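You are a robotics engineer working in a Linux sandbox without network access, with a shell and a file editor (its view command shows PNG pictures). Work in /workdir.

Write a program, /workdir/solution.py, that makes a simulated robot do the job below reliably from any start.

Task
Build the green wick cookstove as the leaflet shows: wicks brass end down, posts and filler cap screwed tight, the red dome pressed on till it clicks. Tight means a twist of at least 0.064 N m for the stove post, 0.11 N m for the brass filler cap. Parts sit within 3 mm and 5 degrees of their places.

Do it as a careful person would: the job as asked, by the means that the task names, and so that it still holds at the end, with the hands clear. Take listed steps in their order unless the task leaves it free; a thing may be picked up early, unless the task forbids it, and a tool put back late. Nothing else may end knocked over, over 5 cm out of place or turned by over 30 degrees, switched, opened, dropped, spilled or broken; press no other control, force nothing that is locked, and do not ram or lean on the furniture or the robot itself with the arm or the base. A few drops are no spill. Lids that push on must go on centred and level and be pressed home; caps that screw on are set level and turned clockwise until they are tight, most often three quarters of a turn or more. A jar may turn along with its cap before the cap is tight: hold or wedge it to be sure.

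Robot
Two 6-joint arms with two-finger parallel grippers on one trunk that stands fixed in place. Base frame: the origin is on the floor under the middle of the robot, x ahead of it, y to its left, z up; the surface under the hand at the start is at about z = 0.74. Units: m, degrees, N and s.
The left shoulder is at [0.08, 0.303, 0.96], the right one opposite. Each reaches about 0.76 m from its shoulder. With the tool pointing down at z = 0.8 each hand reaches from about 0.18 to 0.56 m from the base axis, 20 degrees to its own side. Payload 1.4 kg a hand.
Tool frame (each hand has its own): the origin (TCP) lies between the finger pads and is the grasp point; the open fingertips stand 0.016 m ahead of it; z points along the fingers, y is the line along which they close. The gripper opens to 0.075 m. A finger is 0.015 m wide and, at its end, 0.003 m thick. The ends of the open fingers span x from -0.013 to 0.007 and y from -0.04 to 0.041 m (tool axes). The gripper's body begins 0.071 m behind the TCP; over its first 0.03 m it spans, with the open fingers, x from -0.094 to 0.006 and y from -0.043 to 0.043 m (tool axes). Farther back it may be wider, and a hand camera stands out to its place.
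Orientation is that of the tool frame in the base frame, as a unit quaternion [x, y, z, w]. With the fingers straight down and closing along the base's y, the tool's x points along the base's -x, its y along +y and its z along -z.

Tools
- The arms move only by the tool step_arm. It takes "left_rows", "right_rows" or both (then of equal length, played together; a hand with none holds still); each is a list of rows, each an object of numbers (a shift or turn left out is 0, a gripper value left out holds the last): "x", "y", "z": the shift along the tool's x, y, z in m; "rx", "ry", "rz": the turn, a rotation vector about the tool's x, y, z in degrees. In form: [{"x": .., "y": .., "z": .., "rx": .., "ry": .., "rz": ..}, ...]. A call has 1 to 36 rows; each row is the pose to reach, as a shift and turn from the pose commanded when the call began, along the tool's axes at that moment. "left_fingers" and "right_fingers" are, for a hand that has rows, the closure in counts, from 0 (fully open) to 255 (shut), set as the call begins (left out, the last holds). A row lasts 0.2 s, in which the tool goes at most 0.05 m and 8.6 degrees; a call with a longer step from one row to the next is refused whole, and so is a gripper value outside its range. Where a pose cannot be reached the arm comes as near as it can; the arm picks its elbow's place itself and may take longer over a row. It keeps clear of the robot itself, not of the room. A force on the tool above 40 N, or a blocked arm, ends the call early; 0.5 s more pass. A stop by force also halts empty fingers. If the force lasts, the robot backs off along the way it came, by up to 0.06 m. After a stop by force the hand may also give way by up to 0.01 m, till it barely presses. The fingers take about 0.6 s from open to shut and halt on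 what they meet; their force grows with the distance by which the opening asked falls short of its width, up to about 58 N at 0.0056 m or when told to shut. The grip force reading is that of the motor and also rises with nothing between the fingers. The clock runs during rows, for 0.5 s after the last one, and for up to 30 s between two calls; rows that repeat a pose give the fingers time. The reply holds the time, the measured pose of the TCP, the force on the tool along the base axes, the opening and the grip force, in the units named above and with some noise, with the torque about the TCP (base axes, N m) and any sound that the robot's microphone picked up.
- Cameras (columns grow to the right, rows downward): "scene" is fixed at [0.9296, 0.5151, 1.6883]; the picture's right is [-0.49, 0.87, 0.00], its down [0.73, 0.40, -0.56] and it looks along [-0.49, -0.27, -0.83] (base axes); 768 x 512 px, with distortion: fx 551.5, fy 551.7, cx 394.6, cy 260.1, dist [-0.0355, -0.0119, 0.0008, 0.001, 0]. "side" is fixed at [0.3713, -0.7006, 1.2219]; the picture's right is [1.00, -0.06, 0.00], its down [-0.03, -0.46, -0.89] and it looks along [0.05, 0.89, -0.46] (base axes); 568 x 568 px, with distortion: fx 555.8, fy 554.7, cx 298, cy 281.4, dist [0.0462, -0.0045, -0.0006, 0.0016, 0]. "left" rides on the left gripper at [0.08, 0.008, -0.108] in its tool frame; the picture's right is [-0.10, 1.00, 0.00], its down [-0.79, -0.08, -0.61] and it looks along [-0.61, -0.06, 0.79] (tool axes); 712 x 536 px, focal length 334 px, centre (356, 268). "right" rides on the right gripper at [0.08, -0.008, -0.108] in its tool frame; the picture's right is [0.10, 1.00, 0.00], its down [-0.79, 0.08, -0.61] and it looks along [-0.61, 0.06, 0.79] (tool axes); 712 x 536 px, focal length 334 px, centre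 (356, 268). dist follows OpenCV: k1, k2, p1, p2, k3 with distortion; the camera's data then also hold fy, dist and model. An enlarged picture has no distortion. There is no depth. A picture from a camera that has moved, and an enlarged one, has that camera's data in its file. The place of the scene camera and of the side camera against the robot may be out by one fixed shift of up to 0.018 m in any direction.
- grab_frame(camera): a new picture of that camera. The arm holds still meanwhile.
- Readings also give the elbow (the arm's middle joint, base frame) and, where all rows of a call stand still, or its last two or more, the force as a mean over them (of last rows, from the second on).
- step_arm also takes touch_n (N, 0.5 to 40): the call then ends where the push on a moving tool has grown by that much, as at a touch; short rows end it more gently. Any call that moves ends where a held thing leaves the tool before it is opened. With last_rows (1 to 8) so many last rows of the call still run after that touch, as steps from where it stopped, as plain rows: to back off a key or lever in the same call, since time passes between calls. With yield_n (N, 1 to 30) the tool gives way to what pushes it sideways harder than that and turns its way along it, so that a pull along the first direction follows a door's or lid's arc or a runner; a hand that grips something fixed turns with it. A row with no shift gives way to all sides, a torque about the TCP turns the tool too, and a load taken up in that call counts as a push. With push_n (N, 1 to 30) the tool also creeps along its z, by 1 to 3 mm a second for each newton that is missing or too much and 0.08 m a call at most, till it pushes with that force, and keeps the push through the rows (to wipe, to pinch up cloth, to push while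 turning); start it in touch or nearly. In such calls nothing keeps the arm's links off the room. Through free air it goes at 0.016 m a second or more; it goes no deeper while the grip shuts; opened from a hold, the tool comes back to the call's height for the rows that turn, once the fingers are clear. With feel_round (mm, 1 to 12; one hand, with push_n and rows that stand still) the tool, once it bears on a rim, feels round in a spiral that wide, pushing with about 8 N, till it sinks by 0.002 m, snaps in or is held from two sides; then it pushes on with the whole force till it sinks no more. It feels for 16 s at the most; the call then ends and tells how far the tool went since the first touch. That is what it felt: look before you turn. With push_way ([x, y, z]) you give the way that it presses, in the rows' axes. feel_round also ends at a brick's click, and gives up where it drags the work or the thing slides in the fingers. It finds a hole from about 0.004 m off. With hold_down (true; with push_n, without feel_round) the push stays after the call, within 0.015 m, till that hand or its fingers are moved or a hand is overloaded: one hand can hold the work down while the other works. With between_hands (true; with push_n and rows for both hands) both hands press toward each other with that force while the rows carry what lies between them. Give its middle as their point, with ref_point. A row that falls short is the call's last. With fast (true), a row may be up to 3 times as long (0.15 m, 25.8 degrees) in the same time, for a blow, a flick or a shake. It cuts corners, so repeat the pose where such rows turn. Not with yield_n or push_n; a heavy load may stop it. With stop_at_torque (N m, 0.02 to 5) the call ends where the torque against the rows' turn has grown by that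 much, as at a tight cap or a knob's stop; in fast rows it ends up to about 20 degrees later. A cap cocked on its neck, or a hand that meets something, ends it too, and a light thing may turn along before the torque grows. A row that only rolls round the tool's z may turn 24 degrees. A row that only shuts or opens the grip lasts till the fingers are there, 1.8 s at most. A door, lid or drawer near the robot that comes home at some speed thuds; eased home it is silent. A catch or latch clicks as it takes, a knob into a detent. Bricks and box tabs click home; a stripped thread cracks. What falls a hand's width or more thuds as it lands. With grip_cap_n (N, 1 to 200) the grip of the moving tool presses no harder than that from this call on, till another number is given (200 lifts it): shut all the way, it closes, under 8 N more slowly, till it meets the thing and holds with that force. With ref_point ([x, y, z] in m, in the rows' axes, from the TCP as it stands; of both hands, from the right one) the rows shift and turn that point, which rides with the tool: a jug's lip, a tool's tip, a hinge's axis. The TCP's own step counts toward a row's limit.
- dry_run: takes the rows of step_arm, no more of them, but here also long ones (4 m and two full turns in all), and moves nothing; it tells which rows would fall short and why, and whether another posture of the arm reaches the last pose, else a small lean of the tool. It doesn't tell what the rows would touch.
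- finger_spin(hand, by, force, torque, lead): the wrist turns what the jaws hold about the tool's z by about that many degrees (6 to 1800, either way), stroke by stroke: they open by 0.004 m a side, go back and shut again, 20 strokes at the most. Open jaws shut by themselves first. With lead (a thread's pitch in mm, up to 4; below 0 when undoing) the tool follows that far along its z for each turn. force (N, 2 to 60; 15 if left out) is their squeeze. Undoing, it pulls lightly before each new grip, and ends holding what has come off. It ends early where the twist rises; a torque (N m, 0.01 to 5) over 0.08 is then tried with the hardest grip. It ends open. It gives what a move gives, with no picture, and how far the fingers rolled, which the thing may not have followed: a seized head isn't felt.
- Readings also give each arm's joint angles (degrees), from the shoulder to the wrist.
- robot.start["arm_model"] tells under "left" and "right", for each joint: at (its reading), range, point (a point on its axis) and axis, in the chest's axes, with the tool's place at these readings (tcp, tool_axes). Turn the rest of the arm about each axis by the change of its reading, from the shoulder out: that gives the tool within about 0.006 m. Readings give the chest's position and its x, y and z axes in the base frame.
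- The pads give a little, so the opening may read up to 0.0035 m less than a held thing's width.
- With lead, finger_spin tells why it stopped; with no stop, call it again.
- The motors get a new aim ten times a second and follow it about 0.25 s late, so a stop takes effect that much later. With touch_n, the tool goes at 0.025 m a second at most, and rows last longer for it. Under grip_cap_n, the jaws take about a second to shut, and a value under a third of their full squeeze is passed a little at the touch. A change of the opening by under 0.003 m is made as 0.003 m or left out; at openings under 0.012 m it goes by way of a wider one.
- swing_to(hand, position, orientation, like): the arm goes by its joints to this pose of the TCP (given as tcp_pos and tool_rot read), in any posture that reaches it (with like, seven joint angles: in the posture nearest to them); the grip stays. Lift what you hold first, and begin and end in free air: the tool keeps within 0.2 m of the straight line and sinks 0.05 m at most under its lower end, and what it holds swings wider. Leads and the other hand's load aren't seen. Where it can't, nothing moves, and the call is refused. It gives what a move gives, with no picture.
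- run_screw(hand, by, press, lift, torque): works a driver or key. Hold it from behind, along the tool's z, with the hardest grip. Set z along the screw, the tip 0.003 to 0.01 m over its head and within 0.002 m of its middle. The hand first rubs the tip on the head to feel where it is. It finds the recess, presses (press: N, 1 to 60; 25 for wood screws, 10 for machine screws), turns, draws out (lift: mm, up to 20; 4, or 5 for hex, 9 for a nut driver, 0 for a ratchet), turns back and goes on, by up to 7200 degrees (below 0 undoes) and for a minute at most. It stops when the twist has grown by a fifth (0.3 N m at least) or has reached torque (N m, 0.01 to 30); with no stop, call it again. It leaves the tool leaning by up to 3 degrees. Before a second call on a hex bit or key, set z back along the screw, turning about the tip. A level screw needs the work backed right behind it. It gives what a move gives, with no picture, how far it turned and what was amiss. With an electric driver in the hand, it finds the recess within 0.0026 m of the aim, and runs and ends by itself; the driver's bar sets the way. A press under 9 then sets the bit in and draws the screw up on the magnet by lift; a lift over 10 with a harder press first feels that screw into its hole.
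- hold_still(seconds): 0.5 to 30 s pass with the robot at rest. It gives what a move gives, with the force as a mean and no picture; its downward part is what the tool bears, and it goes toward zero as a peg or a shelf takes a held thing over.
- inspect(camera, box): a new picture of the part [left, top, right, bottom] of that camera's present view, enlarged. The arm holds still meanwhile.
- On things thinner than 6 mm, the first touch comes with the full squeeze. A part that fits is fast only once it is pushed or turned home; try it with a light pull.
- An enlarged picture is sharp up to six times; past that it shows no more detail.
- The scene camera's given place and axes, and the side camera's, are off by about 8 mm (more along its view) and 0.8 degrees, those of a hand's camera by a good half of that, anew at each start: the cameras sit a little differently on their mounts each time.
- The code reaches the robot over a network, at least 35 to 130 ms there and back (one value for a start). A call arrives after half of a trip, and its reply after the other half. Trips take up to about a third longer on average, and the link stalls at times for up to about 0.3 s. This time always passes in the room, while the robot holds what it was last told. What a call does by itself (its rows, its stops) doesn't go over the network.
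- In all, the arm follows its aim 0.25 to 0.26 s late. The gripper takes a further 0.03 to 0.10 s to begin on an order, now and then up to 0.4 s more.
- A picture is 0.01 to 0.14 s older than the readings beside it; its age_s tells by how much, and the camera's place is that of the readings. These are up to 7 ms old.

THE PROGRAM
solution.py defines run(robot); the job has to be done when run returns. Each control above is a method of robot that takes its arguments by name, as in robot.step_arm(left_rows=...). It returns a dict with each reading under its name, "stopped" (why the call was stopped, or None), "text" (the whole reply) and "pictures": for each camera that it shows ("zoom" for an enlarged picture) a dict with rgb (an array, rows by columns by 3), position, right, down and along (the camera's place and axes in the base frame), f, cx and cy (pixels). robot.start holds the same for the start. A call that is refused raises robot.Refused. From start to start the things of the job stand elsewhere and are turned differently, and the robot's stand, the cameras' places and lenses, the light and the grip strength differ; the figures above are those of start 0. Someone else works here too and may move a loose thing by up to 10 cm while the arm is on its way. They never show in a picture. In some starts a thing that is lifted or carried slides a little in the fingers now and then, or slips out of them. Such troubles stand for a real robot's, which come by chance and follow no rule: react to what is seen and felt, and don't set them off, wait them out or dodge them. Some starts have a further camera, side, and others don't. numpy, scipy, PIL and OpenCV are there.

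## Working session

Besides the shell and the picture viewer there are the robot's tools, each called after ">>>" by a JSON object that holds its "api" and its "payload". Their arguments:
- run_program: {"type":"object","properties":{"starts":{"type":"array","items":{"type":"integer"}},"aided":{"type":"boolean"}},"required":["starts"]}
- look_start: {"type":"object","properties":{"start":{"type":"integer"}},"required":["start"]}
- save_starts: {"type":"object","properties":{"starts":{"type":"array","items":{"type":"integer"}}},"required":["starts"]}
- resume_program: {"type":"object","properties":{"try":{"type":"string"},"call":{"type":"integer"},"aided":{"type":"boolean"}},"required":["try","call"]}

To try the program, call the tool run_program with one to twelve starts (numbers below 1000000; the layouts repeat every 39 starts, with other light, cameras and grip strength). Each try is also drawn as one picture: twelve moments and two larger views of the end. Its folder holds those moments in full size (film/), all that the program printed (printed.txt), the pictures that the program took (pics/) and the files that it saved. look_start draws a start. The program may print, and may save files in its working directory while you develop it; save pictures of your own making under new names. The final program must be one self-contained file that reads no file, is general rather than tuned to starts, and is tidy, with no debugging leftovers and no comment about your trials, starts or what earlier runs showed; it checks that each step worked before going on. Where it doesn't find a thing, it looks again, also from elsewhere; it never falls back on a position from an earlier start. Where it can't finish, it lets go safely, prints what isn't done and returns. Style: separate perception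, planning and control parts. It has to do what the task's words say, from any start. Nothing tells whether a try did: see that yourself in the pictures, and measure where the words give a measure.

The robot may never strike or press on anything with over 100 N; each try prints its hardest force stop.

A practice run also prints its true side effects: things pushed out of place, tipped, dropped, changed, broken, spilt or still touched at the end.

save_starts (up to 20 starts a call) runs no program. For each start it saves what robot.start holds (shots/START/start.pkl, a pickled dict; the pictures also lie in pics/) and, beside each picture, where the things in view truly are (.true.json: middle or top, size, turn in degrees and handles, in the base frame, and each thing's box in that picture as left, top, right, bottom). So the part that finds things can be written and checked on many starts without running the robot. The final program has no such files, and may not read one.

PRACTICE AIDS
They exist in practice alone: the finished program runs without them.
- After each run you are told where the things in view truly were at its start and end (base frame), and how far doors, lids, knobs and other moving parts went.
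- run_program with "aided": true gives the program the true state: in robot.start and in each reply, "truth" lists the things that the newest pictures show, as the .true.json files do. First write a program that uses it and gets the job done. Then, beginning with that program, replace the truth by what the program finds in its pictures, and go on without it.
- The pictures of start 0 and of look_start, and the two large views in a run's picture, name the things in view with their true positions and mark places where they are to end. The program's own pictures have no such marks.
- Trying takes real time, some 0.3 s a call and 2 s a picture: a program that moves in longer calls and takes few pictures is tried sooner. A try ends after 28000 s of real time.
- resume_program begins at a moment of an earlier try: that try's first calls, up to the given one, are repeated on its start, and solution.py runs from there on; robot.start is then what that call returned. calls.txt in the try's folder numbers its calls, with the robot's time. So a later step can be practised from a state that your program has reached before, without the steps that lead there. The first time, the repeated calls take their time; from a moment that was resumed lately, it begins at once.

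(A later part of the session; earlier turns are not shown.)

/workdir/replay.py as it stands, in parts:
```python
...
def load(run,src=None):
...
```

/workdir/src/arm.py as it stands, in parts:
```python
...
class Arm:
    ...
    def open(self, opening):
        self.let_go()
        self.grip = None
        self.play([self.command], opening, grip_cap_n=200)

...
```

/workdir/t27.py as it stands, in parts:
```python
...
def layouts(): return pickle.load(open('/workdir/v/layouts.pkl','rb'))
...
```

```bash
cd /workdir; python rep.py 042 | cut -c1-420; cat /tmp/top.log | head -24; grep -h 'SEATED' runs/042*/dev.txt | grep -v wick | cut -c1-90
```

```text
== runs/042_start242 
 [33 STAGE flame spreader [0.47 0.56]] |33 flame spreader L 0.1 16 -20 -> 1.9 0.8 0.1
 [62 STAGE filler cap [ 0.55 -0.26]] |62 filler cap R 0.48 20 40 -> 0.2 0.1 0.3
 [95 TOW tank left [  0. -92.] 27 [(([0.64, 0.15]), -93), (([0.49, 0.07]), -63)]] [110 FOUND AGAIN tank [490.5   72.43 740.  ] [0. 0. 1.] [492.61  73.89]] [110 TOWED [ 3.67  1.89  0.    0.    0.   -1.29] [0.49 0.07] -64] |110 red dome R 2.62 36 0 -> 0.1 -0.2 0.1
 |146 filler cap R 0.53 20 10 -> 0.5 4.6 0.2
 [176 TWIST filler cap right 39 0.02 120 ] -> 0.5 0.4 0.2 screwed 748 [0.64 0.35 0.19]][0.04][0.07][0.03][0.2][0.16 0.37 0.25]
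 |240 wick L 0.47 24 12 -> 0.5 -0.0 0.1 |279 wick L 0.44 24 11 -> 0.3 -0.0 0.3 |307 wick L 0.56 20 1 -> 0.5 -0.1 0.1 |338 wick L 0.52 20 1 -> 0.3 0.0 0.2 |369 wick L 0.42 16 11 -> 0.3 -0.1 0.1 |399 wick L 0.31 16 11 -> 0.5 -0.0 0.2
 |426 wick L 0.4 20 11 -> 0.6 -0.1 0.0 |457 wick L 0.3 16 1 -> 0.6 0.0 0.1 |489 inner sleeve L 0.36 24 10 -> 0.6 -0.0 0.5
 |525 flame spreader L 0.19 20 30 -> 0.9 -0.5 0.1
 [555 STAGE outer sleeve [0.51 0.52]] |555 outer sleeve L 3.96 52 30 -> 1.1 0.2 0.1
 |587 outer sleeve L 0.69 24 30 -> 0.7 -0.5 0.3
 [621 STAGE post [ 0.49 -0.01]] |621 post R 0.3 24 18 -> 0.3 2.3 0.1
 |660 post L 0.71 28 -34 -> 0.4 2.5 0.1
 [704 TWIST post left 34 0.1 115 ] -> 0.5 -0.5 0.2 screwed 1137 [ 0.46 -0.32  0.21]4][0.05][0.14 0.17 0.23][0.09 0.2  0.28]
 |795 post R 0.76 28 28 -> 0.5 2.5 0.1
 [846 TWIST post left 14 0.1 120 ] -> 0.5 -0.5 0.1 screwed 1104 [ 0.5  -0.79  0.13]][0.04][0.07][0.03][0.1][0.07 0.23 0.12]
 |925 post R 0.17 20 28 -> 0.2 2.1 0.2
 [968 TWIST post right 19 0.1 120 ] [975 WIDE post 0.4] -> 0.8 -0.6 0.3 screwed 1136 [ 0.74 -0.46  0.5 ]3][0.03][0.09 0.21 0.19][0.12 0.28 0.14]
 [1071 STAGE heat shield [0.51 0.54]] |1071 heat shield L 4.29 52 -10 -> 0.7 0.1 0.1
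 |1105 heat shield L 1.09 28 40 -> 1.1 -0.5 0.2
 |1140 pot ring R 2.66 32 60 ?posL:.11 ?posR:.08 ?posL:.17 -> 0.9 -1.4 0.3

== runs/042_start255 
 [33 STAGE flame spreader [0.59 0.49]] |33 flame spreader L 0.29 24 -30 ?sleR:.36 -> 0.1 0.1 0.5
 [61 TOW tank left [  0. -92.] 23 [(([0.64, 0.1 ]), -90), (([0.52, 0.14]), -107)]] [76 FOUND AGAIN tank [526.43 134.54 740.  ] [0. 0. 1.] [530.72 136.86]] [76 TOWED [-0.12  8.31  0.    0.    0.    0.66] [0.53 0.13] -106] |76 red dome R 2.14 32 50 [78 TROUBLE the red dome has moved] |80 red dome R 2.25 32 50 ?domR:.00 [84 WIDE red dome 0.19] [84 TROUBLE the red dome has moved] |86 red dome R 4.58 32 -260 -> 0.2 -0.0 0
 |133 filler cap L 1.34 28 -70 -> 0.0 4.4 0.3
 [173 TWIST filler cap left 39 0.02 120 ] -> 0.3 0.2 0.2 screwed 747 [0.38 0.34 0.33][0.06][0.01][0.03][0.18][0.21 0.4  0.26]
 |232 wick L 0.52 24 4 -> 0.3 -0.2 0.3 |265 wick L 0.56 24 4 -> 0.5 -0.1 0.2 |300 wick L 0.62 20 4 -> 0.3 -0.1 0.2 |333 wick L 0.64 20 14 -> 0.6 -0.0 0.2 |363 wick L 0.41 16 4 -> 0.5 -0.1 0.1 |391 wick L 0.41 20 4 -> 0.5 -0.1 0.2
 |421 wick L 0.43 20 4 -> 0.2 -0.1 0.3 |455 wick L 0.39 20 14 -> 0.7 -0.1 0.5 |484 inner sleeve L 0.15 20 30 -> 0.9 -0.2 0.6
 |520 flame spreader L 0.33 24 20 ?sleL:.40 -> 0.9 -0.3 0.1
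 [551 STAGE outer sleeve [0.63 0.47]] |551 outer sleeve L 3.38 48 30 -> 2.4 0.1 0.3
 |582 outer sleeve L 1.11 32 30 -> 0.9 -0.4 0.2
 [618 TOW pot ring right [-81.  47.] 51 [(([ 0.77, -0.15]), 7), (([ 0.67, -0.11]), 9)]] [638 FOUND AGAIN pot ring [ 669.04 -110.13  740.  ] [0. 0. 1.] [ 668.99 -110.36]] [638 TOWED [ 0.55 -0.37  0.    0.    0.   -0.15] [ 0.67 -0.11] 8] [638 TOW pot ring right [-81.  47.] 27 [(([ 0.67, -0.11]), 8), (([ 0.63, -0.1 ]), 13)]] [658 FOUND AGAIN pot ring [ 632.43 -103.54  740.  ] [0. 0. 1.] [ 632.23 -102.39]] [658 TOWED [ 0
 |705 post L 0.11 20 -30 -> 0.2 2.7 0.0
 [755 TWIST post left 14 0.1 120 ] -> 0.3 -0.0 0.2 screwed 1138 [ 0.29 -0.77  0.18]5][0.03][0.12 0.25 0.3 ][0.24 0.25 0.17]
 |849 post L 2.52 40 -34 -> 0.4 2.4 0.1
 [896 TWIST post left 39 0.125 50 ] -> 0.4 -0.6 0.1 screwed 1121 [0.37 0.15 0.08]6][0.02][0.12 0.32 0.2 ][0.26 0.18 0.17]
 [1054 TOW pot ring right [-81.  47.] 19 [(([ 0.63, -0.1 ]), 13), (([ 0.63, -0.11]), 21)]] [1071 FOUND AGAIN pot ring [ 624.37 -122.88  740.  ] [0. 0. 1.] [ 624.16 -125.09]] [1071 TOWED [ -8.07 -10.19   0.     0.     0.   -12.6 ] [ 0.62 -0.12] 8] |1071 post R 0.62 28 26 -> 0.2 2.3 0.1
 [1117 TWIST post left 14 0.1 120 ] -> 0.5 -0.4 0.1 screwed 1131 [ 0.41 -0.25  0.18][0.03][][0.25 0.25 0.2 ][0.11 0.22 0.23]
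 [1217 STAGE heat shield [0.67 0.35]] |1217 heat shield L 3.96 52 10 -> 0.6 0.5 0.2
 |1253 heat shield L 1.58 36 -10 -> 0.5 -0.4 0.3
 [1290 STAGE pot ring [ 0.63 -0.09]] |1290 pot ring R 3.04 44 38 -> 1.0 -0.2 0.3
 |1326 pot ring L 2.28 40 -30 ?posL:.07 ?posR:.11 ?posR:.47 ?posR:.39 -> 1.2 -0.4 0.1

  PID USER      PR  NI    VIRT    RES    SHR S  %CPU  %MEM     TIME+ COMMAND
  441 root      20   0   43056  25972   5088 S   1.4   0.6   9:50.32 python3.13
    1 root      10 -10   67680  15684   9988 S   0.2   0.4   3:03.48 process_a+
  677 root      20   0       0      0      0 I   0.2   0.0   2:05.23 kdamond.0
    2 root      20   0       0      0      0 S   0.0   0.0   0:00.01 kthreadd
    3 root      20   0       0      0      0 S   0.0   0.0   0:00.00 pool_work+
    4 root       0 -20       0      0      0 I   0.0   0.0   0:00.00 kworker/R+
  PID USER      PR  NI    VIRT    RES    SHR S  %CPU  %MEM     TIME+ COMMAND
13749 agent     20   0  551456 170876  51504 S  14.0   4.2   0:16.42 python3.13
  441 root      20   0   43056  25972   5088 S   1.8   0.6   9:52.26 python3.13
    1 root      10 -10   70052  17460   9988 S   0.4   0.4   3:03.89 process_a+
  677 root      20   0       0      0      0 I   0.4   0.0   2:05.49 kdamond.0
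13617 root      20   0       0      0      0 I   0.2   0.0   0:00.05 kworker/0+
13746 agent     20   0   19816  16064   8704 S   0.2   0.4   0:00.17 python3.13
  PID USER      PR  NI    VIRT    RES    SHR S  %CPU  %MEM     TIME+ COMMAND
13749 agent     20   0  560428 180676  51760 R   5.0   4.4   0:44.82 python3.13
13753 agent     20   0  560428 180736  51828 S   4.4   4.4   0:45.58 python3.13
  441 root      20   0   43056  25972   5088 S   1.6   0.6   9:54.22 python3.13
    1 root      10 -10   70712  18140   9988 S   0.6   0.4   3:04.33 process_a+
13746 agent     20   0   20220  16476   8704 S   0.4   0.4   0:00.34 python3.13
13750 agent     20   0   19836  16212   8732 S   0.4   0.4   0:00.32 python3.13
  PID USER      PR  NI    VIRT    RES    SHR S  %CPU  %MEM     TIME+ COMMAND
13753 agent     20   0  561452 181312  51828 R  65.5   4.4   0:56.81 python3.13
  441 root      20   0   43056  25972   5088 S   1.4   0.6   9:56.14 python3.13
[62 46 215] SEATED flame spreader True [1.91 0.75 0.15]
[95 51 288] SEATED filler cap True [0.19 0.15 0.28]
[146 62 431] SEATED red dome True [ 0.14 -0.24  0.14]
[176 69 508] SEATED filler cap True [0.5  4.56 0.23]
[240 77 718] SEATED filler cap True [0.48 0.42 0.21]
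[525 121 1323] SEATED inner sleeve True [ 0.62 -0.04  0.51]
[555 127 1388] SEATED flame spreader True [ 0.87 -0.54  0.06]
[587 139 1462] SEATED outer sleeve True [1.09 0.17 0.11]
[621 145 1539] SEATED outer sleeve True [ 0.66 -0.47  0.29]
[660 154 1634] SEATED post True [0.27 2.34 0.11]
[704 161 1729] SEATED post True [0.37 2.5  0.1 ]
[795 169 2118] SEATED post True [ 0.45 -0.46  0.21]
[846 178 2243] SEATED post True [0.48 2.52 0.08]
[925 186 2623] SEATED post True [ 0.5  -0.45  0.11]
[968 193 2731] SEATED post True [0.16 2.07 0.22]
[1071 202 3144] SEATED post True [ 0.79 -0.61  0.32]
[1105 214 3225] SEATED heat shield True [0.71 0.09 0.13]
[1140 221 3321] SEATED heat shield True [ 1.05 -0.47  0.25]
[1177 231 3423] SEATED pot ring True [ 0.91 -1.41  0.26]
[61 45 208] SEATED flame spreader True [0.05 0.11 0.52]
[133 65 411] SEATED red dome True [ 0.23 -0.04  0.16]
[173 71 505] SEATED filler cap True [0.02 4.41 0.35]
[232 78 706] SEATED filler cap True [0.29 0.21 0.21]
[520 128 1331] SEATED inner sleeve True [ 0.94 -0.19  0.55]
[551 134 1395] SEATED flame spreader True [ 0.86 -0.35  0.08]
[582 146 1465] SEATED outer sleeve True [2.35 0.15 0.32]
[618 152 1540] SEATED outer sleeve True [ 0.91 -0.41  0.25]
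[705 166 1710] SEATED post True [0.3  2.52 0.06]
[755 176 1818] SEATED post True [0.21 2.67 0.03]
[849 186 2163] SEATED post True [ 0.27 -0.03  0.16]
[896 196 2278] SEATED post True [0.37 2.43 0.1 ]
[1054 205 2809] SEATED post True [ 0.41 -0.62  0.09]
[1117 216 2952] SEATED post True [0.19 2.29 0.07]
[1217 226 3325] SEATED post True [ 0.46 -0.38  0.14]
[1253 237 3414] SEATED heat shield True [0.6  0.47 0.23]
[1290 244 3497] SEATED heat shield True [ 0.45 -0.4   0.33]
[1326 250 3568] SEATED pot ring True [ 0.96 -0.19  0.29]
[1363 259 3662] SEATED pot ring True [ 1.22 -0.44  0.07]
```

View /workdir/runs/042_start255/film.png

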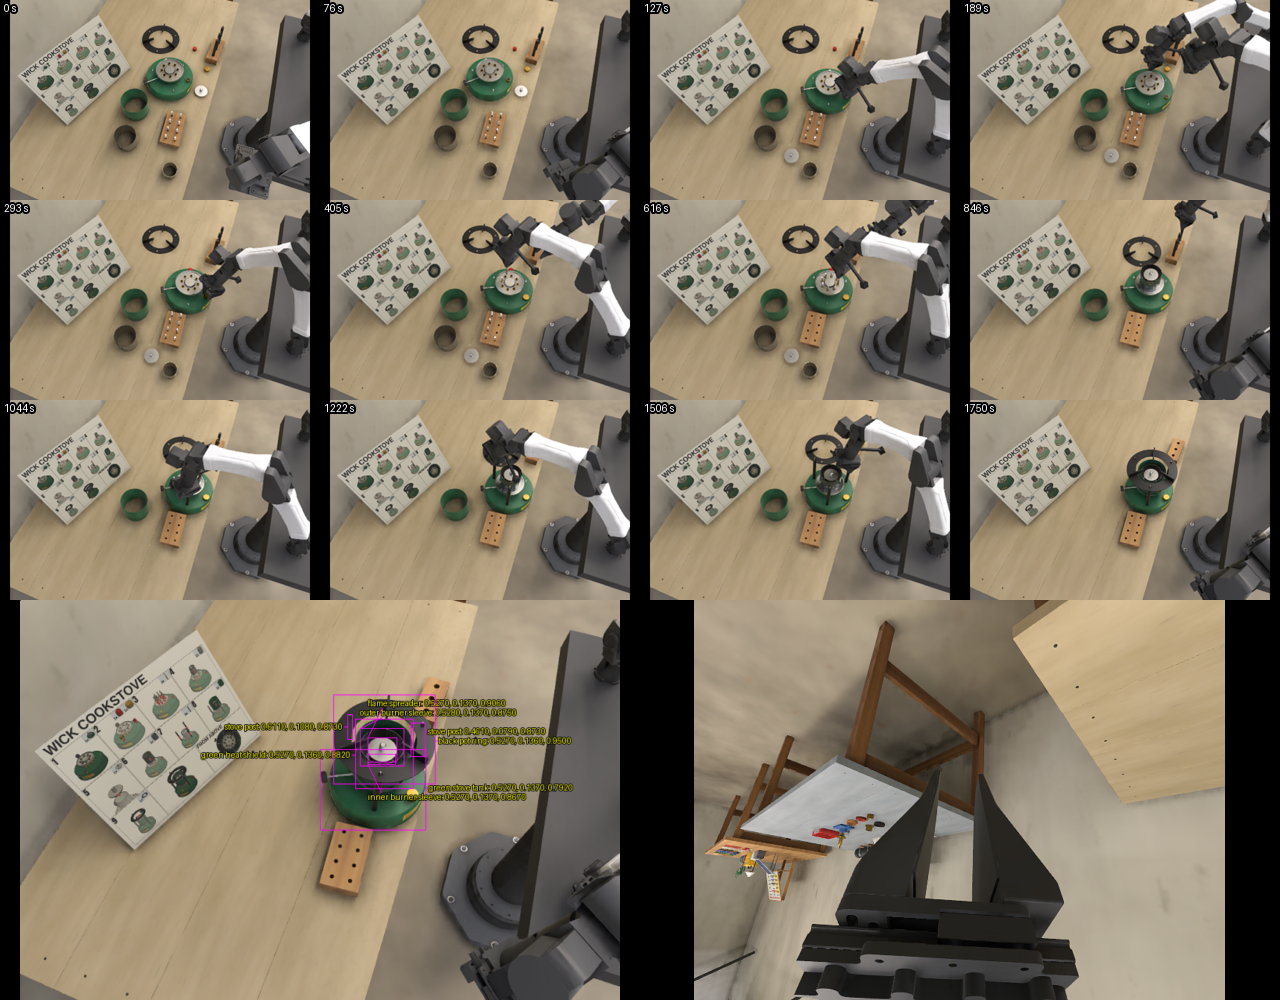

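```bash
cd /workdir && grep -n 'dome' runs/042_start255/dev.txt | head -30 | cut -c1-200; python - <<'E'
import pickle,numpy as np
L=pickle.load(open('/workdir/v/layouts.pkl','rb'))[21]
for k,t in L.items(): print(k,(t[:3,3]*1e3).round(1))
E
awk -F'[][ ]' '$2>=76 && $2<=100' runs/042_start255/dev.txt | cut -c1-200; cat show.py | head -30
```

```text
21:[33 38 113] search red dome 0.68 0.84 (570 -136) | 0.68 0.82 (569 -137) | 0.16 0.00 (548 610) | 0.15 0.00 (512 534)
23:CHECKPOINT red dome 33
60:[76 52 251] PLAN red dome right 2.14 32 50
61:[78 52 260] obs red dome R f1657 0.82/0.84 n237 [-8.9  16.53 -1.4   0.45  0.6   0.06]
62:[78 52 260] TROUBLE the red dome has moved
63:[80 52 264] PLAN red dome right 2.25 32 50
64:[82 53 267] obs red dome R f1672 0.00/0.01 n250 [-1.28 -0.08  0.25 -0.02  0.03  0.  ]
65:[84 58 281] WIDE red dome 0.19
66:[84 58 281] obs red dome L f1657 0.88/0.93 n150 [-26.15  25.69  -1.07   0.11   0.14   0.03]
67:[84 58 281] TROUBLE the red dome has moved
68:[86 59 285] PLAN red dome right 4.58 32 -260
69:[89 59 292] obs red dome R f1662 0.84/0.87 n242 [-3.24  7.   -0.45 -0.28 -0.    0.08]
70:[92 60 297] obs red dome R f1662 0.84/0.85 n282 [-0.54  1.45 -0.36 -0.14  0.04  0.07]
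73:[98 60 307] obs red dome own f1662 0.83/0.83 n203 [-0.75 -1.88  0.04 -0.16  0.12 -0.01]
77:[104 63 341] obs red dome own f528 0.83/0.82 n62 [-1.69  1.81  0.75 -0.88 -0.03  0.08]
78:[104 63 341] obs red dome L f782 0.93/0.95 n20 [ 1.72 -1.2   0.8   1.84  0.31 -0.1 ]
84:[110 63 356] obs red dome own f978 0.82/0.81 n120 [ 0.96  1.63  0.05  0.44 -0.11 -0.03]
85:[110 63 356] obs red dome L f1657 0.93/0.93 n36 [-0.19  0.14 -0.25  0.72  0.35 -0.  ]
94:[120 64 377] obs red dome own f925 0.83/0.83 n114 [-0.2   0.51 -0.84  0.05 -0.22  0.01]
95:[120 64 377] obs red dome L f1672 0.87/0.85 n66 [ 0.09 -0.22 -1.22  0.44  0.66 -0.03]
105:[133 65 411] obs red dome R f1034 0.87/0.87 n170 [-0.48  0.83  1.72  0.35 -0.11  0.03]
106:[133 65 411] obs red dome L f1657 0.86/0.90 n95 [ 0.13  0.55 -0.23 -0.51  0.32  0.01]
107:[133 65 411] SEATED red dome True [ 0.23 -0.04  0.16]
tank [635. 100. 740.]
inner sleeve [491. 521. 740.]
outer sleeve [708. 456. 740.]
heat shield [732. 300. 740.]
flame spreader [470. 107. 740.]
pot ring [ 773. -151.  740.]
wick block [535.5 342.5 740. ]
post block [ 463. -147.  740.]
red dome [ 576. -134.  740.]
filler cap [478. -26. 740.]
[76 49 248] search tank 0.47 0.79 (526 135) | 0.17 0.21 (563 135)
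[76 49 248] FOUND AGAIN tank [526.43 134.54 740.  ] [0. 0. 1.] [530.72 136.86]
[76 49 248] TOWED [-0.12  8.31  0.    0.    0.    0.66] [0.53 0.13] -106
[76 52 251] PLAN red dome right 2.14 32 50
[78 52 260] obs red dome R f1657 0.82/0.84 n237 [-8.9  16.53 -1.4   0.45  0.6   0.06]
[78 52 260] TROUBLE the red dome has moved
[80 52 264] PLAN red dome right 2.25 32 50
[82 53 267] obs red dome R f1672 0.00/0.01 n250 [-1.28 -0.08  0.25 -0.02  0.03  0.  ]
[84 58 281] WIDE red dome 0.19
[84 58 281] obs red dome L f1657 0.88/0.93 n150 [-26.15  25.69  -1.07   0.11   0.14   0.03]
[84 58 281] TROUBLE the red dome has moved
[86 59 285] PLAN red dome right 4.58 32 -260
[89 59 292] obs red dome R f1662 0.84/0.87 n242 [-3.24  7.   -0.45 -0.28 -0.    0.08]
[92 60 297] obs red dome R f1662 0.84/0.85 n282 [-0.54  1.45 -0.36 -0.14  0.04  0.07]
[95 60 300] at grip w34.0 F [ 1.3 -0.8  0.4] T [ 0.    0.03 -0.05] [ 0.07 -0.25  1.19  0.11 -0.11  0.15]  
[96 60 302] gripped w19.5 F [ 1.1  0.  -0.4] T [-0.06  0.   -0.01] [-0.82 -0.47 -1.12  0.08  0.1  -0.19]  
[98 60 307] obs red dome own f1662 0.83/0.83 n203 [-0.75 -1.88  0.04 -0.16  0.12 -0.01]
[98 60 307] held [ 0.02 -1.1   0.96 -0.25  0.02  0.19]
# show.py RUN n1 n2 ... : draws the fits of the pictures of the looks that ended at these calls
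from dv import *
from parts import *
import parts
M={m.name:m for m in vars(parts).values() if isinstance(m,Model)}
run=sys.argv[1]; log=pickle.load(open(run+'/log.pkl','rb')); files={}
for f in glob.glob(run+'/pics/*.json'):
    d=json.load(open(f)); files[(tuple(d['position']),tuple(d['along']),d['f'],d['cx'],d['age_s'])]=f.replace('.json','.png')
O=[]; last={}
for n,k,r,p in log:
    if p:
        d=list(p.values())[0]; last[k['camera']]=(d,files.get((tuple(d['position']),tuple(d['along']),d['f'],d['cx'],d['age_s'])))
    if n=='note' and k=='observe': O.append(dict(r,file=min(last.values(),key=lambda x:np.linalg.norm(x[0]['position']-r['camera'][:3,3]))[1]))
ims=[]
for n in sys.argv[2:]:
    A=[o for o in O if o['n']==int(n)]
    for f in sorted({o['file'] for o in A}):
        L=[o for o in A if o['file']==f]; p=Picture(loadpic(f))
        ims.append(draw(p,[visible_edges(p,M[o['name']].solids,o['fit'],[(M[u['name']].solids,u['fit']) for u in L if u is not o],gap=5) for o in L],1))
        print(n,f,[(o['name'],round(float(o['score']),2)) for o in L])
H=max(i.shape[0] for i in ims); W=max(i.shape[1] for i in ims); ims=[np.pad(i,((0,H-i.shape[0]),(0,W-i.shape[1]),(0,0))) for i in ims]
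w=min(2,len(ims)); ims+=[0*ims[0]]*(-len(ims)%w)
Image.fromarray(np.vstack([np.hstack(ims[i:i+w]) for i in range(0,len(ims),w)])).save('v/m.png')
```

```bash
cd /workdir && sed -n 74,92p runs/042_start255/calls.txt | tr '\n' ';'; python show.py runs/042_start255 78 82 84 89; python - <<'E'
import pickle,numpy as np
np.set_printoptions(precision=1,suppress=True)
log=pickle.load(open('/workdir/runs/042_start255/log.pkl','rb')); n=0
for name,k,r,p in log:
    if name=='note':
        if k=='observe' and r['name']=='red dome' and r['n']<100: print('   obs',r['n'],(r['camera']@r['fit'])[:3,3]*1e3,round(r['score'],2))
        continue
    n+=1
    if 70<=n<=92 and name=='step_arm': print(n,r['clock'],'L',np.array(r['left_tcp_pos'])*1e3,'R',np.array(r['right_tcp_pos'])*1e3,r['right_wrist_force'],r['stopped'],[l for l in r['text'].split('\n') if 'heard' in l])
E
```

```text
74 130.5 s step_arm;75 131.7 s step_arm;76 131.7 s grab_frame;77 139.8 s step_arm;78 139.8 s inspect;79 141.8 s step_arm;80 143.3 s step_arm;81 144.6 s step_arm;82 144.7 s inspect;83 152.0 s step_arm;84 152.1 s inspect;85 154.1 s step_arm;86 155.7 s step_arm;87 158.8 s step_arm;88 160.1 s step_arm;89 160.2 s inspect;90 161.9 s step_arm;91 163.3 s step_arm;92 163.3 s inspect;78 runs/042_start255/pics/093_zoom.png [('red dome', 0.82)]
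82 runs/042_start255/pics/097_zoom.png [('red dome', 0.0)]
84 runs/042_start255/pics/100_zoom.png [('red dome', 0.88)]
89 runs/042_start255/pics/106_zoom.png [('red dome', 0.84)]
70 123.4 L [542.2 100.3 813.3] R [ 267.7 -558.7 1059.3] [0.8, -0.4, 0.8] None []
71 126.8 L [438.  162.7 812.5] R [ 267.7 -558.6 1059.3] [1.1, -0.8, 0.1] None []
72 127.8 L [438.6 162.4 812.6] R [ 267.6 -558.6 1059.3] [1.6, -0.7, 0.3] None []
73 128.7 L [438.5 162.3 812.5] R [ 267.6 -558.6 1059.3] [0.1, 1.3, 0.6] None []
74 130.5 L [439.  164.1 859. ] R [ 267.6 -558.6 1059.3] [0.1, 0.1, -0.1] None []
75 131.7 L [437.3 168.4 975.9] R [ 267.6 -558.5 1059.3] [0.9, -0.1, -0.3] None []
77 139.8 L [437.6 168.3 976.3] R [ 563.8 -139.   816. ] [0.6, 0.8, 0.5] None []
   obs 78 [ 560.7 -119.7  738.6] 0.82
79 141.8 L [437.6 168.2 976.3] R [ 564.2 -137.4  862.2] [0.0, -0.3, -0.2] None []
80 143.3 L [ 437.   171.5 1025.9] R [ 564.3 -137.3  862.3] [-0.7, 0.4, -1.8] None []
81 144.6 L [ 437.   171.5 1025.9] R [ 554.  -120.4  816.7] [0.6, -1.5, 0.3] None []
   obs 82 [ 562.2 -122.   740.2] 0.0
83 152.0 L [457.4 -30.5 875.1] R [ 553.6 -120.5  816. ] [0.1, -0.7, 0.1] None []
   obs 84 [537.4 -96.3 738.9] 0.88
85 154.1 L [457.  -30.4 873.5] R [ 556.6 -120.   860.2] [0.3, 0.0, -0.9] None []
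86 155.7 L [457.2 -29.3 920. ] R [ 556.7 -119.9  860.3] [-0.1, -0.4, -1.5] None []
87 158.8 L [457.4 -29.5 920.4] R [ 536.2 -101.2  815.8] [-3.0, -1.0, 0.0] None []
88 160.1 L [457.4 -29.5 920.5] R [ 536.3 -100.9  815.8] [-2.0, -0.3, 0.0] None []
   obs 89 [537.  -91.8 739.6] 0.84
90 161.9 L [457.3 -29.5 920.7] R [536.  -90.9 776.1] [-0.5, 0.2, 0.6] None []
91 163.3 L [457.3 -29.5 920.8] R [535.9 -90.9 776. ] [0.3, -0.4, 0.4] None []
   obs 92 [536.8 -91.1 739.6] 0.84
   obs 98 [537.8 -93.4 768.5] 0.83
```

View /workdir/v/m.png

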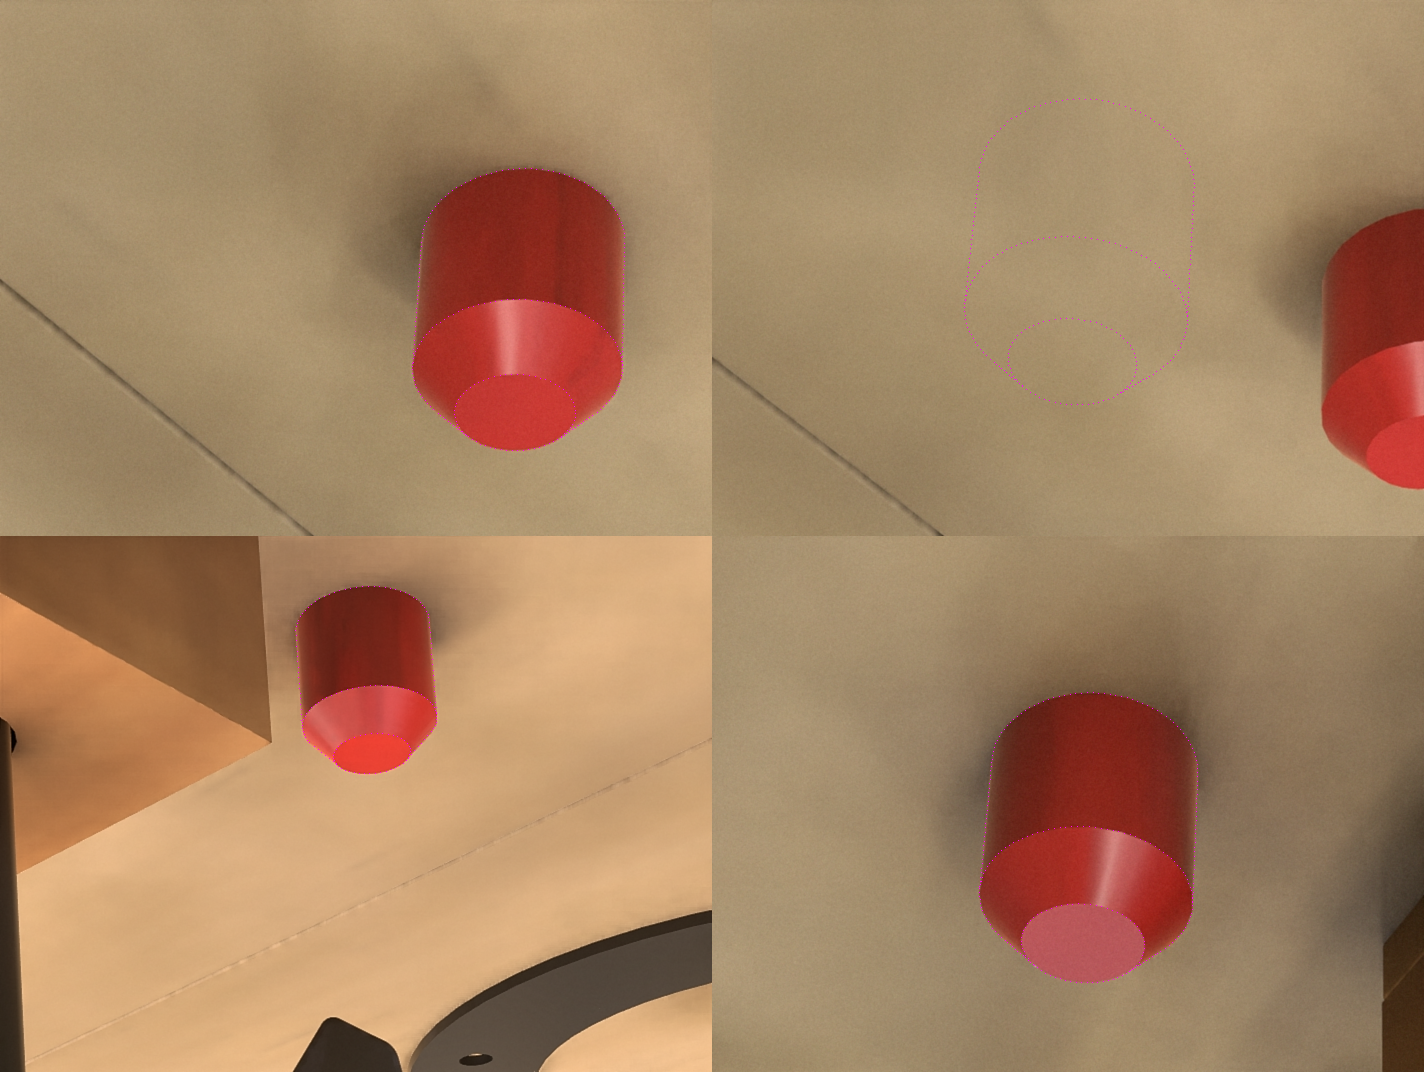

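```bash
cd /workdir && python build.py && python lint.py && grep -n 'debug\|TODO\|print(\|open(\|pickle\|import ' solution.py | grep -v 'arm.open(\|def open' ; grep -n '^#\|^    #\|  # ' solution.py | cut -c1-170; sed -n 1,330p solution.py
```

```text
2712 solution.py
unused in edges {'eye'}
unused in hides {'eye'}
unused in ring_effort {'turns'}
2713 lines; >140: 16 >150: 0
[]
11:import cv2
12:import itertools
13:import numpy as np
14:from contextlib import suppress
15:from copy import copy
16:from functools import cached_property, lru_cache
17:from scipy.linalg import block_diag
18:from scipy.spatial import ConvexHull
19:from scipy.spatial.transform import Rotation
2707:            print(f'Stopped because {trouble}. Not done:', ', '.join(model.name for model in self.to_do()))
22:# Geometry -------------------------------------------------------------------------------------------------------------
186:# How the colour (r, g, b) steps when going from outside a thing's outline into it.
461:# What stands in the blocks, where, and with how much play (mm).
607:# Perception -----------------------------------------------------------------------------------------------------------
955:# Colours go by brightness, redness and blueness against the table's, all as logarithms.
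985:# The marks of parts that lie on their sides, and the heights (mm) of the tops that a dropped part may land on.
1276:# Planning -------------------------------------------------------------------------------------------------------------
1413:# The ring's grip from outside, which leaves its other fins free for the other hand.
1415:# How far from its foot (mm) a fallen part may be taken.
1417:# The spots by which heavy or far things are towed over the table.
1466:# For each part in the leaflet's order: its places on the tank, their height, and rest, depth, rise and play of its seats.
1476:# For the parts that are screwed on: the twist that counts as tight (N m) and about how far they turn till then (degrees).
1785:# Control --------------------------------------------------------------------------------------------------------------
"""Builds the wick cookstove as its leaflet shows, with two arms, their hand cameras and the cameras in the room.

The file has four parts:
  geometry    poses, the arm's kinematics and the shapes of all things
  perception  fits those shapes to the edges in the pictures and keeps a Kalman filter over things, arms and cameras
  planning    chooses grips, routes and places, and where to tow the tank so that the arms reach all of it
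  control     moves the arms, fits one part after another and checks each of them

Lengths are in metres and angles in degrees, unless a comment says mm.
"""
import cv2
import itertools
import numpy as np
from contextlib import suppress
from copy import copy
from functools import cached_property, lru_cache
from scipy.linalg import block_diag
from scipy.spatial import ConvexHull
from scipy.spatial.transform import Rotation


# Geometry -------------------------------------------------------------------------------------------------------------

MM = 1e-3
UP = np.array([0.0, 0.0, 1.0])
CAMERA, CAMERA_PITCH = np.array([0.0798, 0.0, -0.1077]), 37.73


def unit(v):
    v = np.asarray(v, float)
    return v / np.linalg.norm(v)


def rot(vector):
    """Rotation matrix of a rotation vector in radians."""
    x, y, z = vector
    angle = np.sqrt(x * x + y * y + z * z)
    k = np.array([[0.0, -z, y], [z, 0.0, -x], [-y, x, 0.0]])
    if angle < 1e-9:
        return np.eye(3) + k
    return np.eye(3) + np.sin(angle) / angle * k + (1 - np.cos(angle)) / angle ** 2 * (k @ k)


def rotvec(matrix):
    return Rotation.from_matrix(matrix).as_rotvec()


def rot_z(degrees):
    return rot([0, 0, np.radians(degrees)])


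def pose(position=(0, 0, 0), axes=None):
    t = np.eye(4)
    t[:3, 3] = position
    if axes is not None:
        t[:3, :3] = axes
    return t


def inv(t):
    return pose(-t[:3, :3].T @ t[:3, 3], t[:3, :3].T)


def apply(t, points):
    return np.asarray(points, float) @ t[:3, :3].T + t[:3, 3]


def blend(a, b, share):
    return pose(a[:3, 3] + share * (b[:3, 3] - a[:3, 3]), a[:3, :3] @ rot(share * rotvec(a[:3, :3].T @ b[:3, :3])))


def raised(t, height):
    return pose(height * UP) @ t


def turned(t, degrees):
    """The pose turned about its own upright axis."""
    return t @ pose(axes=rot_z(degrees))


def bearing(vector):
    return np.degrees(np.arctan2(vector[1], vector[0]))


def wrap(degrees):
    return (degrees + 180.0) % 360.0 - 180.0


def nudge(t, step):
    """The pose shifted and turned along its own axes."""
    return t @ pose(step[:3], rot(step[3:]))


def offset(a, b):
    """The step that nudges pose a to pose b."""
    d = inv(a) @ b
    return np.r_[d[:3, 3], rotvec(d[:3, :3])]


def spread(shift, turn):
    """Covariance of a pose from standard deviations in mm and degrees."""
    return np.diag(np.r_[np.broadcast_to(shift, 3) * MM, np.radians(np.broadcast_to(turn, 3))] ** 2)


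def carry(t):
    """Matrix that turns a step of the frame t into the same step of the frame that t is given in."""
    r, (x, y, z) = t[:3, :3], t[:3, 3]
    return np.block([[r, np.array([[0, -z, y], [z, 0, -x], [-y, x, 0]]) @ r], [np.zeros((3, 3)), r]])


def tool_axes(heading, lean):
    """Jaws level, fingers leaning from straight down toward the compass heading (degrees)."""
    s, c = np.sin(np.radians(lean)), np.cos(np.radians(lean))
    return rot_z(heading) @ np.array([[-c, 0, s], [0, 1, 0], [-s, 0, -c]])


class Kinematics:
    """One arm. Angles in degrees: swing, shoulder, elbow, wrist pitch, wrist yaw, roll."""
    UPPER, FORE, FORE_SIDE, WRIST, HAND, CRANK, SHOULDER = 0.264, 0.245, 0.06, 0.074, 0.1663, 0.044, 0.02
    LOW = np.array([-148.0, -88.0, 2.0, -88.0, -88.0, -118.0])
    HIGH = np.array([148.0, 118.0, 175.0, 88.0, 88.0, 118.0])

    def __init__(self, side):
        self.sign = 1.0 if side == 'left' else -1.0
        self.base = np.array([0.06, 0.3 * self.sign, 0.96])
        self.tilt = pose(self.base, rot(np.radians([0.3 * self.sign, -0.78, 0]))) @ pose(-self.base)

    def camera_mount(self):
        axes = rot_z(5.59 * self.sign) @ rot([0, -np.radians(CAMERA_PITCH), 0]) @ rot_z(90)
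        return pose(CAMERA + (0, 0.0078 * self.sign, 0), axes)

    def from_readings(self, a):
        return np.array([-self.sign * a[0], a[1], a[3], a[4], self.sign * (a[5] - 90.0), self.sign * a[6]])

    def frames(self, q):
        """Points and axes of the six joints, and the tool's pose."""
        q = np.radians(q)
        r = rot([0, 0, q[0]])
        points, axes = [self.base], [UP]
        p = self.base + r @ [self.SHOULDER, 0, 0]
        for angle, link in ((q[1], (0, 0, self.UPPER)), (q[2], (-self.FORE_SIDE, 0, self.FORE)), (q[3], (0, 0, self.WRIST))):
            points.append(p)
            axes.append(r[:, 1])
            r = r @ rot([0, angle, 0])
            p = p + r @ link
        points.append(p)
        axes.append(-r[:, 0])
        r = r @ rot([-q[4], 0, 0])
        points.append(p)
        axes.append(-r[:, 2])
        r = r @ rot([0, 0, -q[5]])
        return np.array(points), np.array(axes), pose(p + r @ [self.CRANK, 0, self.HAND], r)

    def forward(self, q):
        return self.frames(q)[2]

    def rates(self, q):
        """How the tool moves and turns with each joint (rows), for a radian."""
        points, axes, t = self.frames(q)
        return np.c_[np.cross(axes, t[:3, 3] - points), axes]

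    def shifting(self, q):
        """The joints' turns that shift the tool along each of the base's axes (columns), for a metre. They stay finite at full stretch."""
        rates = self.rates(q)
        return np.degrees(rates @ np.linalg.inv(rates.T @ rates + 1e-4 * np.eye(6)))[:, :3]

    def inverse(self, t):
        """Joint angles for a tool pose, and the slack left in the arm's stretch (m, below 0: out of reach)."""
        r = t[:3, :3]
        w = t[:3, 3] - r @ [self.CRANK, 0, self.HAND] - self.base
        swing = np.arctan2(w[1], w[0])
        r = rot([0, 0, -swing]) @ r
        yaw = np.arcsin(np.clip(r[1, 2], -1, 1))
        pitch = np.arctan2(r[0, 2], r[2, 2]) % (2 * np.pi)
        rest = (rot([0, pitch, 0]) @ rot([-yaw, 0, 0])).T @ r
        roll = -np.arctan2(rest[1, 0], rest[0, 0])
        out = np.hypot(w[0], w[1]) - self.SHOULDER - self.WRIST * np.sin(pitch)
        high = w[2] - self.WRIST * np.cos(pitch)
        fore, span = np.hypot(self.FORE, self.FORE_SIDE), np.hypot(out, high)
        bend = np.arccos(np.clip((span ** 2 - self.UPPER ** 2 - fore ** 2) / (2 * self.UPPER * fore), -1, 1))
        shoulder = np.arctan2(out, high) - np.arctan2(fore * np.sin(bend), self.UPPER + fore * np.cos(bend))
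        elbow = bend + np.arctan2(self.FORE_SIDE, self.FORE)
        return np.degrees([swing, shoulder, elbow, pitch - shoulder - elbow, yaw, roll]), self.UPPER + fore - span


# How the colour (r, g, b) steps when going from outside a thing's outline into it.
ANY, DARK, GREEN, WHITE, BRASS, RED = ((0, 0, 0), (-1, -1, -1), (-1, 1, 0), (0, 0, 1), (1, 0.3, -1.3), (1, -1, 0))


class Edges:
    """Points on edges, with the edge's direction, the way out of the thing, a weight and a colour step."""
    FIELDS = ('point', 'along', 'out', 'weight', 'step')

    def __init__(self, point, along, out, weight, step):
        n = len(point)
        self.point = np.reshape(point, (n, 3))
        self.along, self.out, self.step = (np.broadcast_to(np.asarray(v, float), (n, 3)) for v in (along, out, step))
        self.weight = np.broadcast_to(np.asarray(weight, float), (n,))

    def __getitem__(self, keep):
        return Edges(*(getattr(self, f)[keep] for f in self.FIELDS))

    def __len__(self):
        return len(self.point)

    def moved(self, t):
        r = t[:3, :3].T
        return Edges(apply(t, self.point), self.along @ r, self.out @ r, self.weight, self.step)

    @classmethod
    def join(cls, many):
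        many = list(many) or [Edges(np.zeros((0, 3)), UP, UP, 0, ANY)]
        return cls(*(np.concatenate([getattr(e, f) for e in many]) for f in cls.FIELDS))


def line_edges(a, b, out, weight, step, gap):
    n = int(np.linalg.norm(b - a) / gap)
    share = ((np.arange(n) + 0.5) / max(n, 1))[:, None]
    return Edges(a + share * (b - a), unit(b - a), out, weight, step)


class Lathe:
    """A solid turned about an upright axis. The profile holds (radius, height, weight of that edge) in mm and
    runs with the solid on its left. A weight below 0 counts only where the edge is part of the outline."""

    def __init__(self, profile, step=ANY, at=(0, 0), sides=1.0, solid=True):
        profile = np.array(profile, float)
        self.rz, self.weight = profile[:, :2] * MM, profile[:, 2]
        self.at, self.step, self.sides, self.solid = np.array([at[0], at[1], 0.0]) * MM, np.array(step, float), sides, solid
        run = np.diff(self.rz, axis=0)
        self.normal = np.c_[run[:, 1], -run[:, 0]] / np.linalg.norm(run, axis=1)[:, None]
        self.level = np.sum(self.normal * self.rz[:-1], axis=1)

    def shifted(self, shift):
        other = copy(self)
        other.at = self.at + np.asarray(shift) * MM
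        return other

    def edges(self, eye, gap):
        e = eye - self.at
        found = []
        for i, ((r, z), weight) in enumerate(zip(self.rz, self.weight)):
            if weight == 0 or r == 0:
                continue
            n = int(np.clip(2 * np.pi * r / gap, 10, 160))
            a = (np.arange(n) + 0.5) * 2 * np.pi / n
            radial = np.c_[np.cos(a), np.sin(a), np.zeros(n)]
            pair = [(i - 1) % len(self.normal), i % len(self.normal)]
            facing = [self.normal[k, 0] * (radial @ e) + self.normal[k, 1] * e[2] > self.level[k] for k in pair]
            outline = facing[0] != facing[1]
            out = self.normal[pair].sum(axis=0)
            ring = Edges(self.at + r * radial + z * UP, radial[:, [1, 0, 2]] * [-1, 1, 0], out[0] * radial + out[1] * UP,
                         abs(weight), outline[:, None] * self.step)
            found.append(ring[outline | (facing[0] & (weight > 0))])
        for k, (nr, nz) in enumerate(self.normal):
            cosine = (self.level[k] - nz * e[2]) / (nr * np.hypot(e[0], e[1]) + 1e-12)
            if self.sides and nr > 0.5 and abs(cosine) < 1:
                for a in np.arctan2(e[1], e[0]) + np.arccos(cosine) * np.array([-1, 1]):
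                    radial = np.array([np.cos(a), np.sin(a), 0.0])
                    ends = [self.at + r * radial + z * UP for r, z in self.rz[k:k + 2]]
                    found.append(line_edges(*ends, nr * radial + nz * UP, self.sides, self.step, gap))
        return found

    def hides(self, eye, points):
        hidden = np.zeros(len(points), bool)
        if not self.solid:
            return hidden
        p = points - self.at
        d = eye - points
        d = d / np.linalg.norm(d, axis=1)[:, None]
        aa, bb, cc = d[:, 0] ** 2 + d[:, 1] ** 2, p[:, 0] * d[:, 0] + p[:, 1] * d[:, 1], p[:, 0] ** 2 + p[:, 1] ** 2
        near = np.flatnonzero(cc - np.minimum(bb, 0) ** 2 / (aa + 1e-12) < (self.rz[:, 0].max() + 1e-6) ** 2)
        if len(near) == 0:
            return hidden
        aa, bb, cc, pz, dz = (v[near, None] for v in (aa, bb, cc, p[:, 2], d[:, 2]))
        nr, nz = self.normal.T
        k0, k1 = self.level - nz * pz, nz * dz
        a, b, c = nr ** 2 * aa - k1 ** 2, nr ** 2 * bb + k0 * k1, nr ** 2 * cc - k0 ** 2
        spread = np.where(nr == 0, 0.0, b * b - a * c)
        run = np.diff(self.rz, axis=0)
        for sign in (-1, 1):
            t = (-b + sign * np.sqrt(np.abs(spread))) / (a + 1e-18)
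            dr, dh = np.sqrt(np.abs(aa * t * t + 2 * bb * t + cc)) - self.rz[:-1, 0], pz + t * dz - self.rz[:-1, 1]
            share = (dr * run[:, 0] + dh * run[:, 1]) / np.sum(run ** 2, axis=1)
            hit = (spread >= 0) & (t > 0.7 * MM) & (share >= 0) & (share <= 1) & (np.abs(dr * nr + dh * nz) < 1e-5)
            hidden[near] |= hit.any(axis=1)
        return hidden


class Spot(Lathe):
    """A flat round patch, such as the mouth of a hole, whose colour steps all round."""

    def __init__(self, radius, height, step, at=(0, 0), weight=1.0):
        super().__init__([(radius, height - 0.1, 0), (radius, height, weight), (0, height, 0)], step, at, 0, False)

    def edges(self, eye, gap):
        return [Edges(e.point, e.along, (e.point - self.at) * [1, 1, 0], e.weight, self.step) for e in super().edges(eye, gap)]


class Hull:
    """A convex solid given by its corners in mm."""

    def __init__(self, corners, step=ANY, weight=1.0, crease=0.0):
        self.corners = np.array(corners, float) * MM
        self.step, self.weight, self.crease = np.array(step, float), weight, crease
        hull = ConvexHull(self.corners)
        self.planes = hull.equations
        self.lines = [(np.intersect1d(hull.simplices[i], hull.simplices[k]), i, k)
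                      for i, around in enumerate(hull.neighbors) for k in around
                      if i < k and self.planes[i, :3] @ self.planes[k, :3] < 0.9999]

    def edges(self, eye, gap):
        facing = self.planes[:, :3] @ eye + self.planes[:, 3] > 0
        found = []
        for ends, i, k in self.lines:
            outline = facing[i] != facing[k]
            weight = self.weight if outline else self.crease * facing[i]
            if weight:
                found.append(line_edges(*self.corners[ends], self.planes[i, :3] + self.planes[k, :3], weight, self.step * outline, gap))
        return found

    def hides(self, eye, points):
        d = eye - points
        rate = d / np.linalg.norm(d, axis=1)[:, None] @ self.planes[:, :3].T
        t = -(points @ self.planes[:, :3].T + self.planes[:, 3]) / np.where(rate == 0, 1e-12, rate)
        enter, leave = np.where(rate < 0, t, 0).max(axis=1), np.where(rate >= 0, t, np.inf).min(axis=1)
        return (leave > enter + 0.7 * MM) & (enter < np.linalg.norm(d, axis=1))


class Wire:
```

```bash
cd /workdir && cp solution.py bak/solution_1730.py && (nohup sh -c 'export OMP_NUM_THREADS=1 OPENBLAS_NUM_THREADS=1; for i in $(seq 312 355); do nice -n 19 python mv.py $i > /tmp/mv_$i.txt 2>&1; done' >/dev/null 2>&1 &) ; sleep 3; cmp solution.py bak/solution_1730.py; grep -n 'solution.py' build.py
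```

```text
22:    open('solution.py','w').write(build(sys.argv[1:],strip=True)); os.system('python -m py_compile solution.py && wc -l solution.py')
```

>>> {"api": "run_program", "payload": {"starts": [326,412]}}

```text
start 326: the program ran to its end; ended at 1679 s after 1294 calls; force stops 0; side effects: none; picture: runs/043_start326/film.png
truly, at the start (base frame, m): green stove tank middle [0.653, 0.199, 0.792], turned 93.0 degrees; stove wick middle [0.516, 0.482, 0.783], turned -101.0 degrees; stove wick middle [0.509, 0.447, 0.783], turned -101.0 degrees; stove wick middle [0.502, 0.412, 0.783], turned -101.0 degrees; stove wick middle [0.495, 0.376, 0.783], turned -101.0 degrees; stove wick middle [0.555, 0.475, 0.783], turned -101.0 degrees; stove wick middle [0.548, 0.44, 0.783], turned -101.0 degrees; stove wick middle [0.541, 0.404, 0.783], turned -101.0 degrees; stove wick middle [0.534, 0.369, 0.783], turned -101.0 degrees; inner burner sleeve middle [0.472, 0.587, 0.772], turned 100.0 degrees; outer burner sleeve middle [0.657, 0.635, 0.78], turned 48.0 degrees; green heat shield middle [0.701, 0.434, 0.787], turned -103.0 degrees; flame spreader middle [0.47, 0.278, 0.754], turned -102.0 degrees; black pot ring middle [0.68, -0.126, 0.752], turned -119.0 degrees; stove post middle [0.46, -0.046, 0.826], turned -92.0 degrees; stove post middle [0.458, -0.091, 0.826], turned -92.0 degrees
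truly, at the end (base frame, m): green stove tank middle [0.524, 0.103, 0.792], turned 169.0 degrees; stove wick middle [0.503, 0.072, 0.83], turned -131.0 degrees; stove wick middle [0.532, 0.067, 0.83], turned -155.0 degrees; stove wick middle [0.561, 0.11, 0.83], turned -131.0 degrees; stove wick middle [0.555, 0.082, 0.83], turned -131.0 degrees; stove wick middle [0.493, 0.123, 0.83], turned -151.0 degrees; stove wick middle [0.487, 0.095, 0.83], turned -142.0 degrees; stove wick middle [0.517, 0.138, 0.83], turned -131.0 degrees; stove wick middle [0.545, 0.133, 0.83], turned -129.0 degrees; inner burner sleeve middle [0.524, 0.103, 0.867], turned 49.0 degrees; outer burner sleeve middle [0.524, 0.103, 0.875], turned 19.0 degrees; green heat shield middle [0.525, 0.102, 0.882], turned -128.0 degrees; flame spreader middle [0.524, 0.102, 0.906], turned -124.0 degrees; black pot ring middle [0.524, 0.103, 0.95], turned 49.0 degrees; stove post middle [0.507, 0.016, 0.873], turned -81.0 degrees; stove post middle [0.458, 0.161, 0.873], turned -51.0 degrees

start 412: the program ran to its end; ended at 765 s after 556 calls; force stops 0; side effects: none; picture: runs/043_start412/film.png
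truly, at the start (base frame, m): green stove tank middle [0.63, 0.106, 0.792], turned -84.0 degrees; stove wick middle [0.408, 0.378, 0.783], turned -70.0 degrees; stove wick middle [0.42, 0.345, 0.783], turned -70.0 degrees; stove wick middle [0.432, 0.311, 0.783], turned -70.0 degrees; stove wick middle [0.445, 0.277, 0.783], turned -70.0 degrees; stove wick middle [0.445, 0.392, 0.783], turned -70.0 degrees; stove wick middle [0.458, 0.358, 0.783], turned -70.0 degrees; stove wick middle [0.47, 0.324, 0.783], turned -70.0 degrees; stove wick middle [0.482, 0.29, 0.783], turned -70.0 degrees; inner burner sleeve middle [0.534, 0.539, 0.772], turned -158.0 degrees; outer burner sleeve middle [0.783, 0.512, 0.78], turned -145.0 degrees; green heat shield middle [0.604, 0.321, 0.787], turned -79.0 degrees; flame spreader middle [0.438, 0.132, 0.754], turned -153.0 degrees; black pot ring middle [0.705, -0.157, 0.752], turned 7.0 degrees; stove post middle [0.466, -0.198, 0.826], turned -96.0 degrees; stove post middle [0.461, -0.243, 0.826], turned -96.0 degrees
truly, at the end (base frame, m): green stove tank middle [0.477, 0.114, 0.792], turned -140.0 degrees; stove wick middle [0.509, 0.097, 0.83], turned -100.0 degrees; stove wick middle [0.513, 0.125, 0.83], turned -90.0 degrees; stove wick middle [0.488, 0.078, 0.83], turned -111.0 degrees; stove wick middle [0.494, 0.147, 0.83], turned -90.0 degrees; stove wick middle [0.46, 0.082, 0.83], turned -89.0 degrees; stove wick middle [0.466, 0.149, 0.83], turned -100.0 degrees; stove wick middle [0.441, 0.104, 0.83], turned -91.0 degrees; stove wick middle [0.445, 0.131, 0.83], turned -101.0 degrees; inner burner sleeve middle [0.477, 0.114, 0.867], turned 151.0 degrees; outer burner sleeve middle [0.783, 0.512, 0.78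], turned -145.0 degrees; green heat shield middle [0.604, 0.321, 0.787], turned -79.0 degrees; flame spreader middle [0.477, 0.115, 0.906], turned -154.0 degrees; black pot ring middle [0.705, -0.157, 0.752], turned 7.0 degrees; stove post middle [0.466, -0.198, 0.826], turned -96.0 degrees; stove post middle [0.461, -0.243, 0.826], turned -96.0 degrees
Stopped because no arm can take the outer sleeve to its place. Not done: outer sleeve, post, post, post, heat shield, pot ring
```

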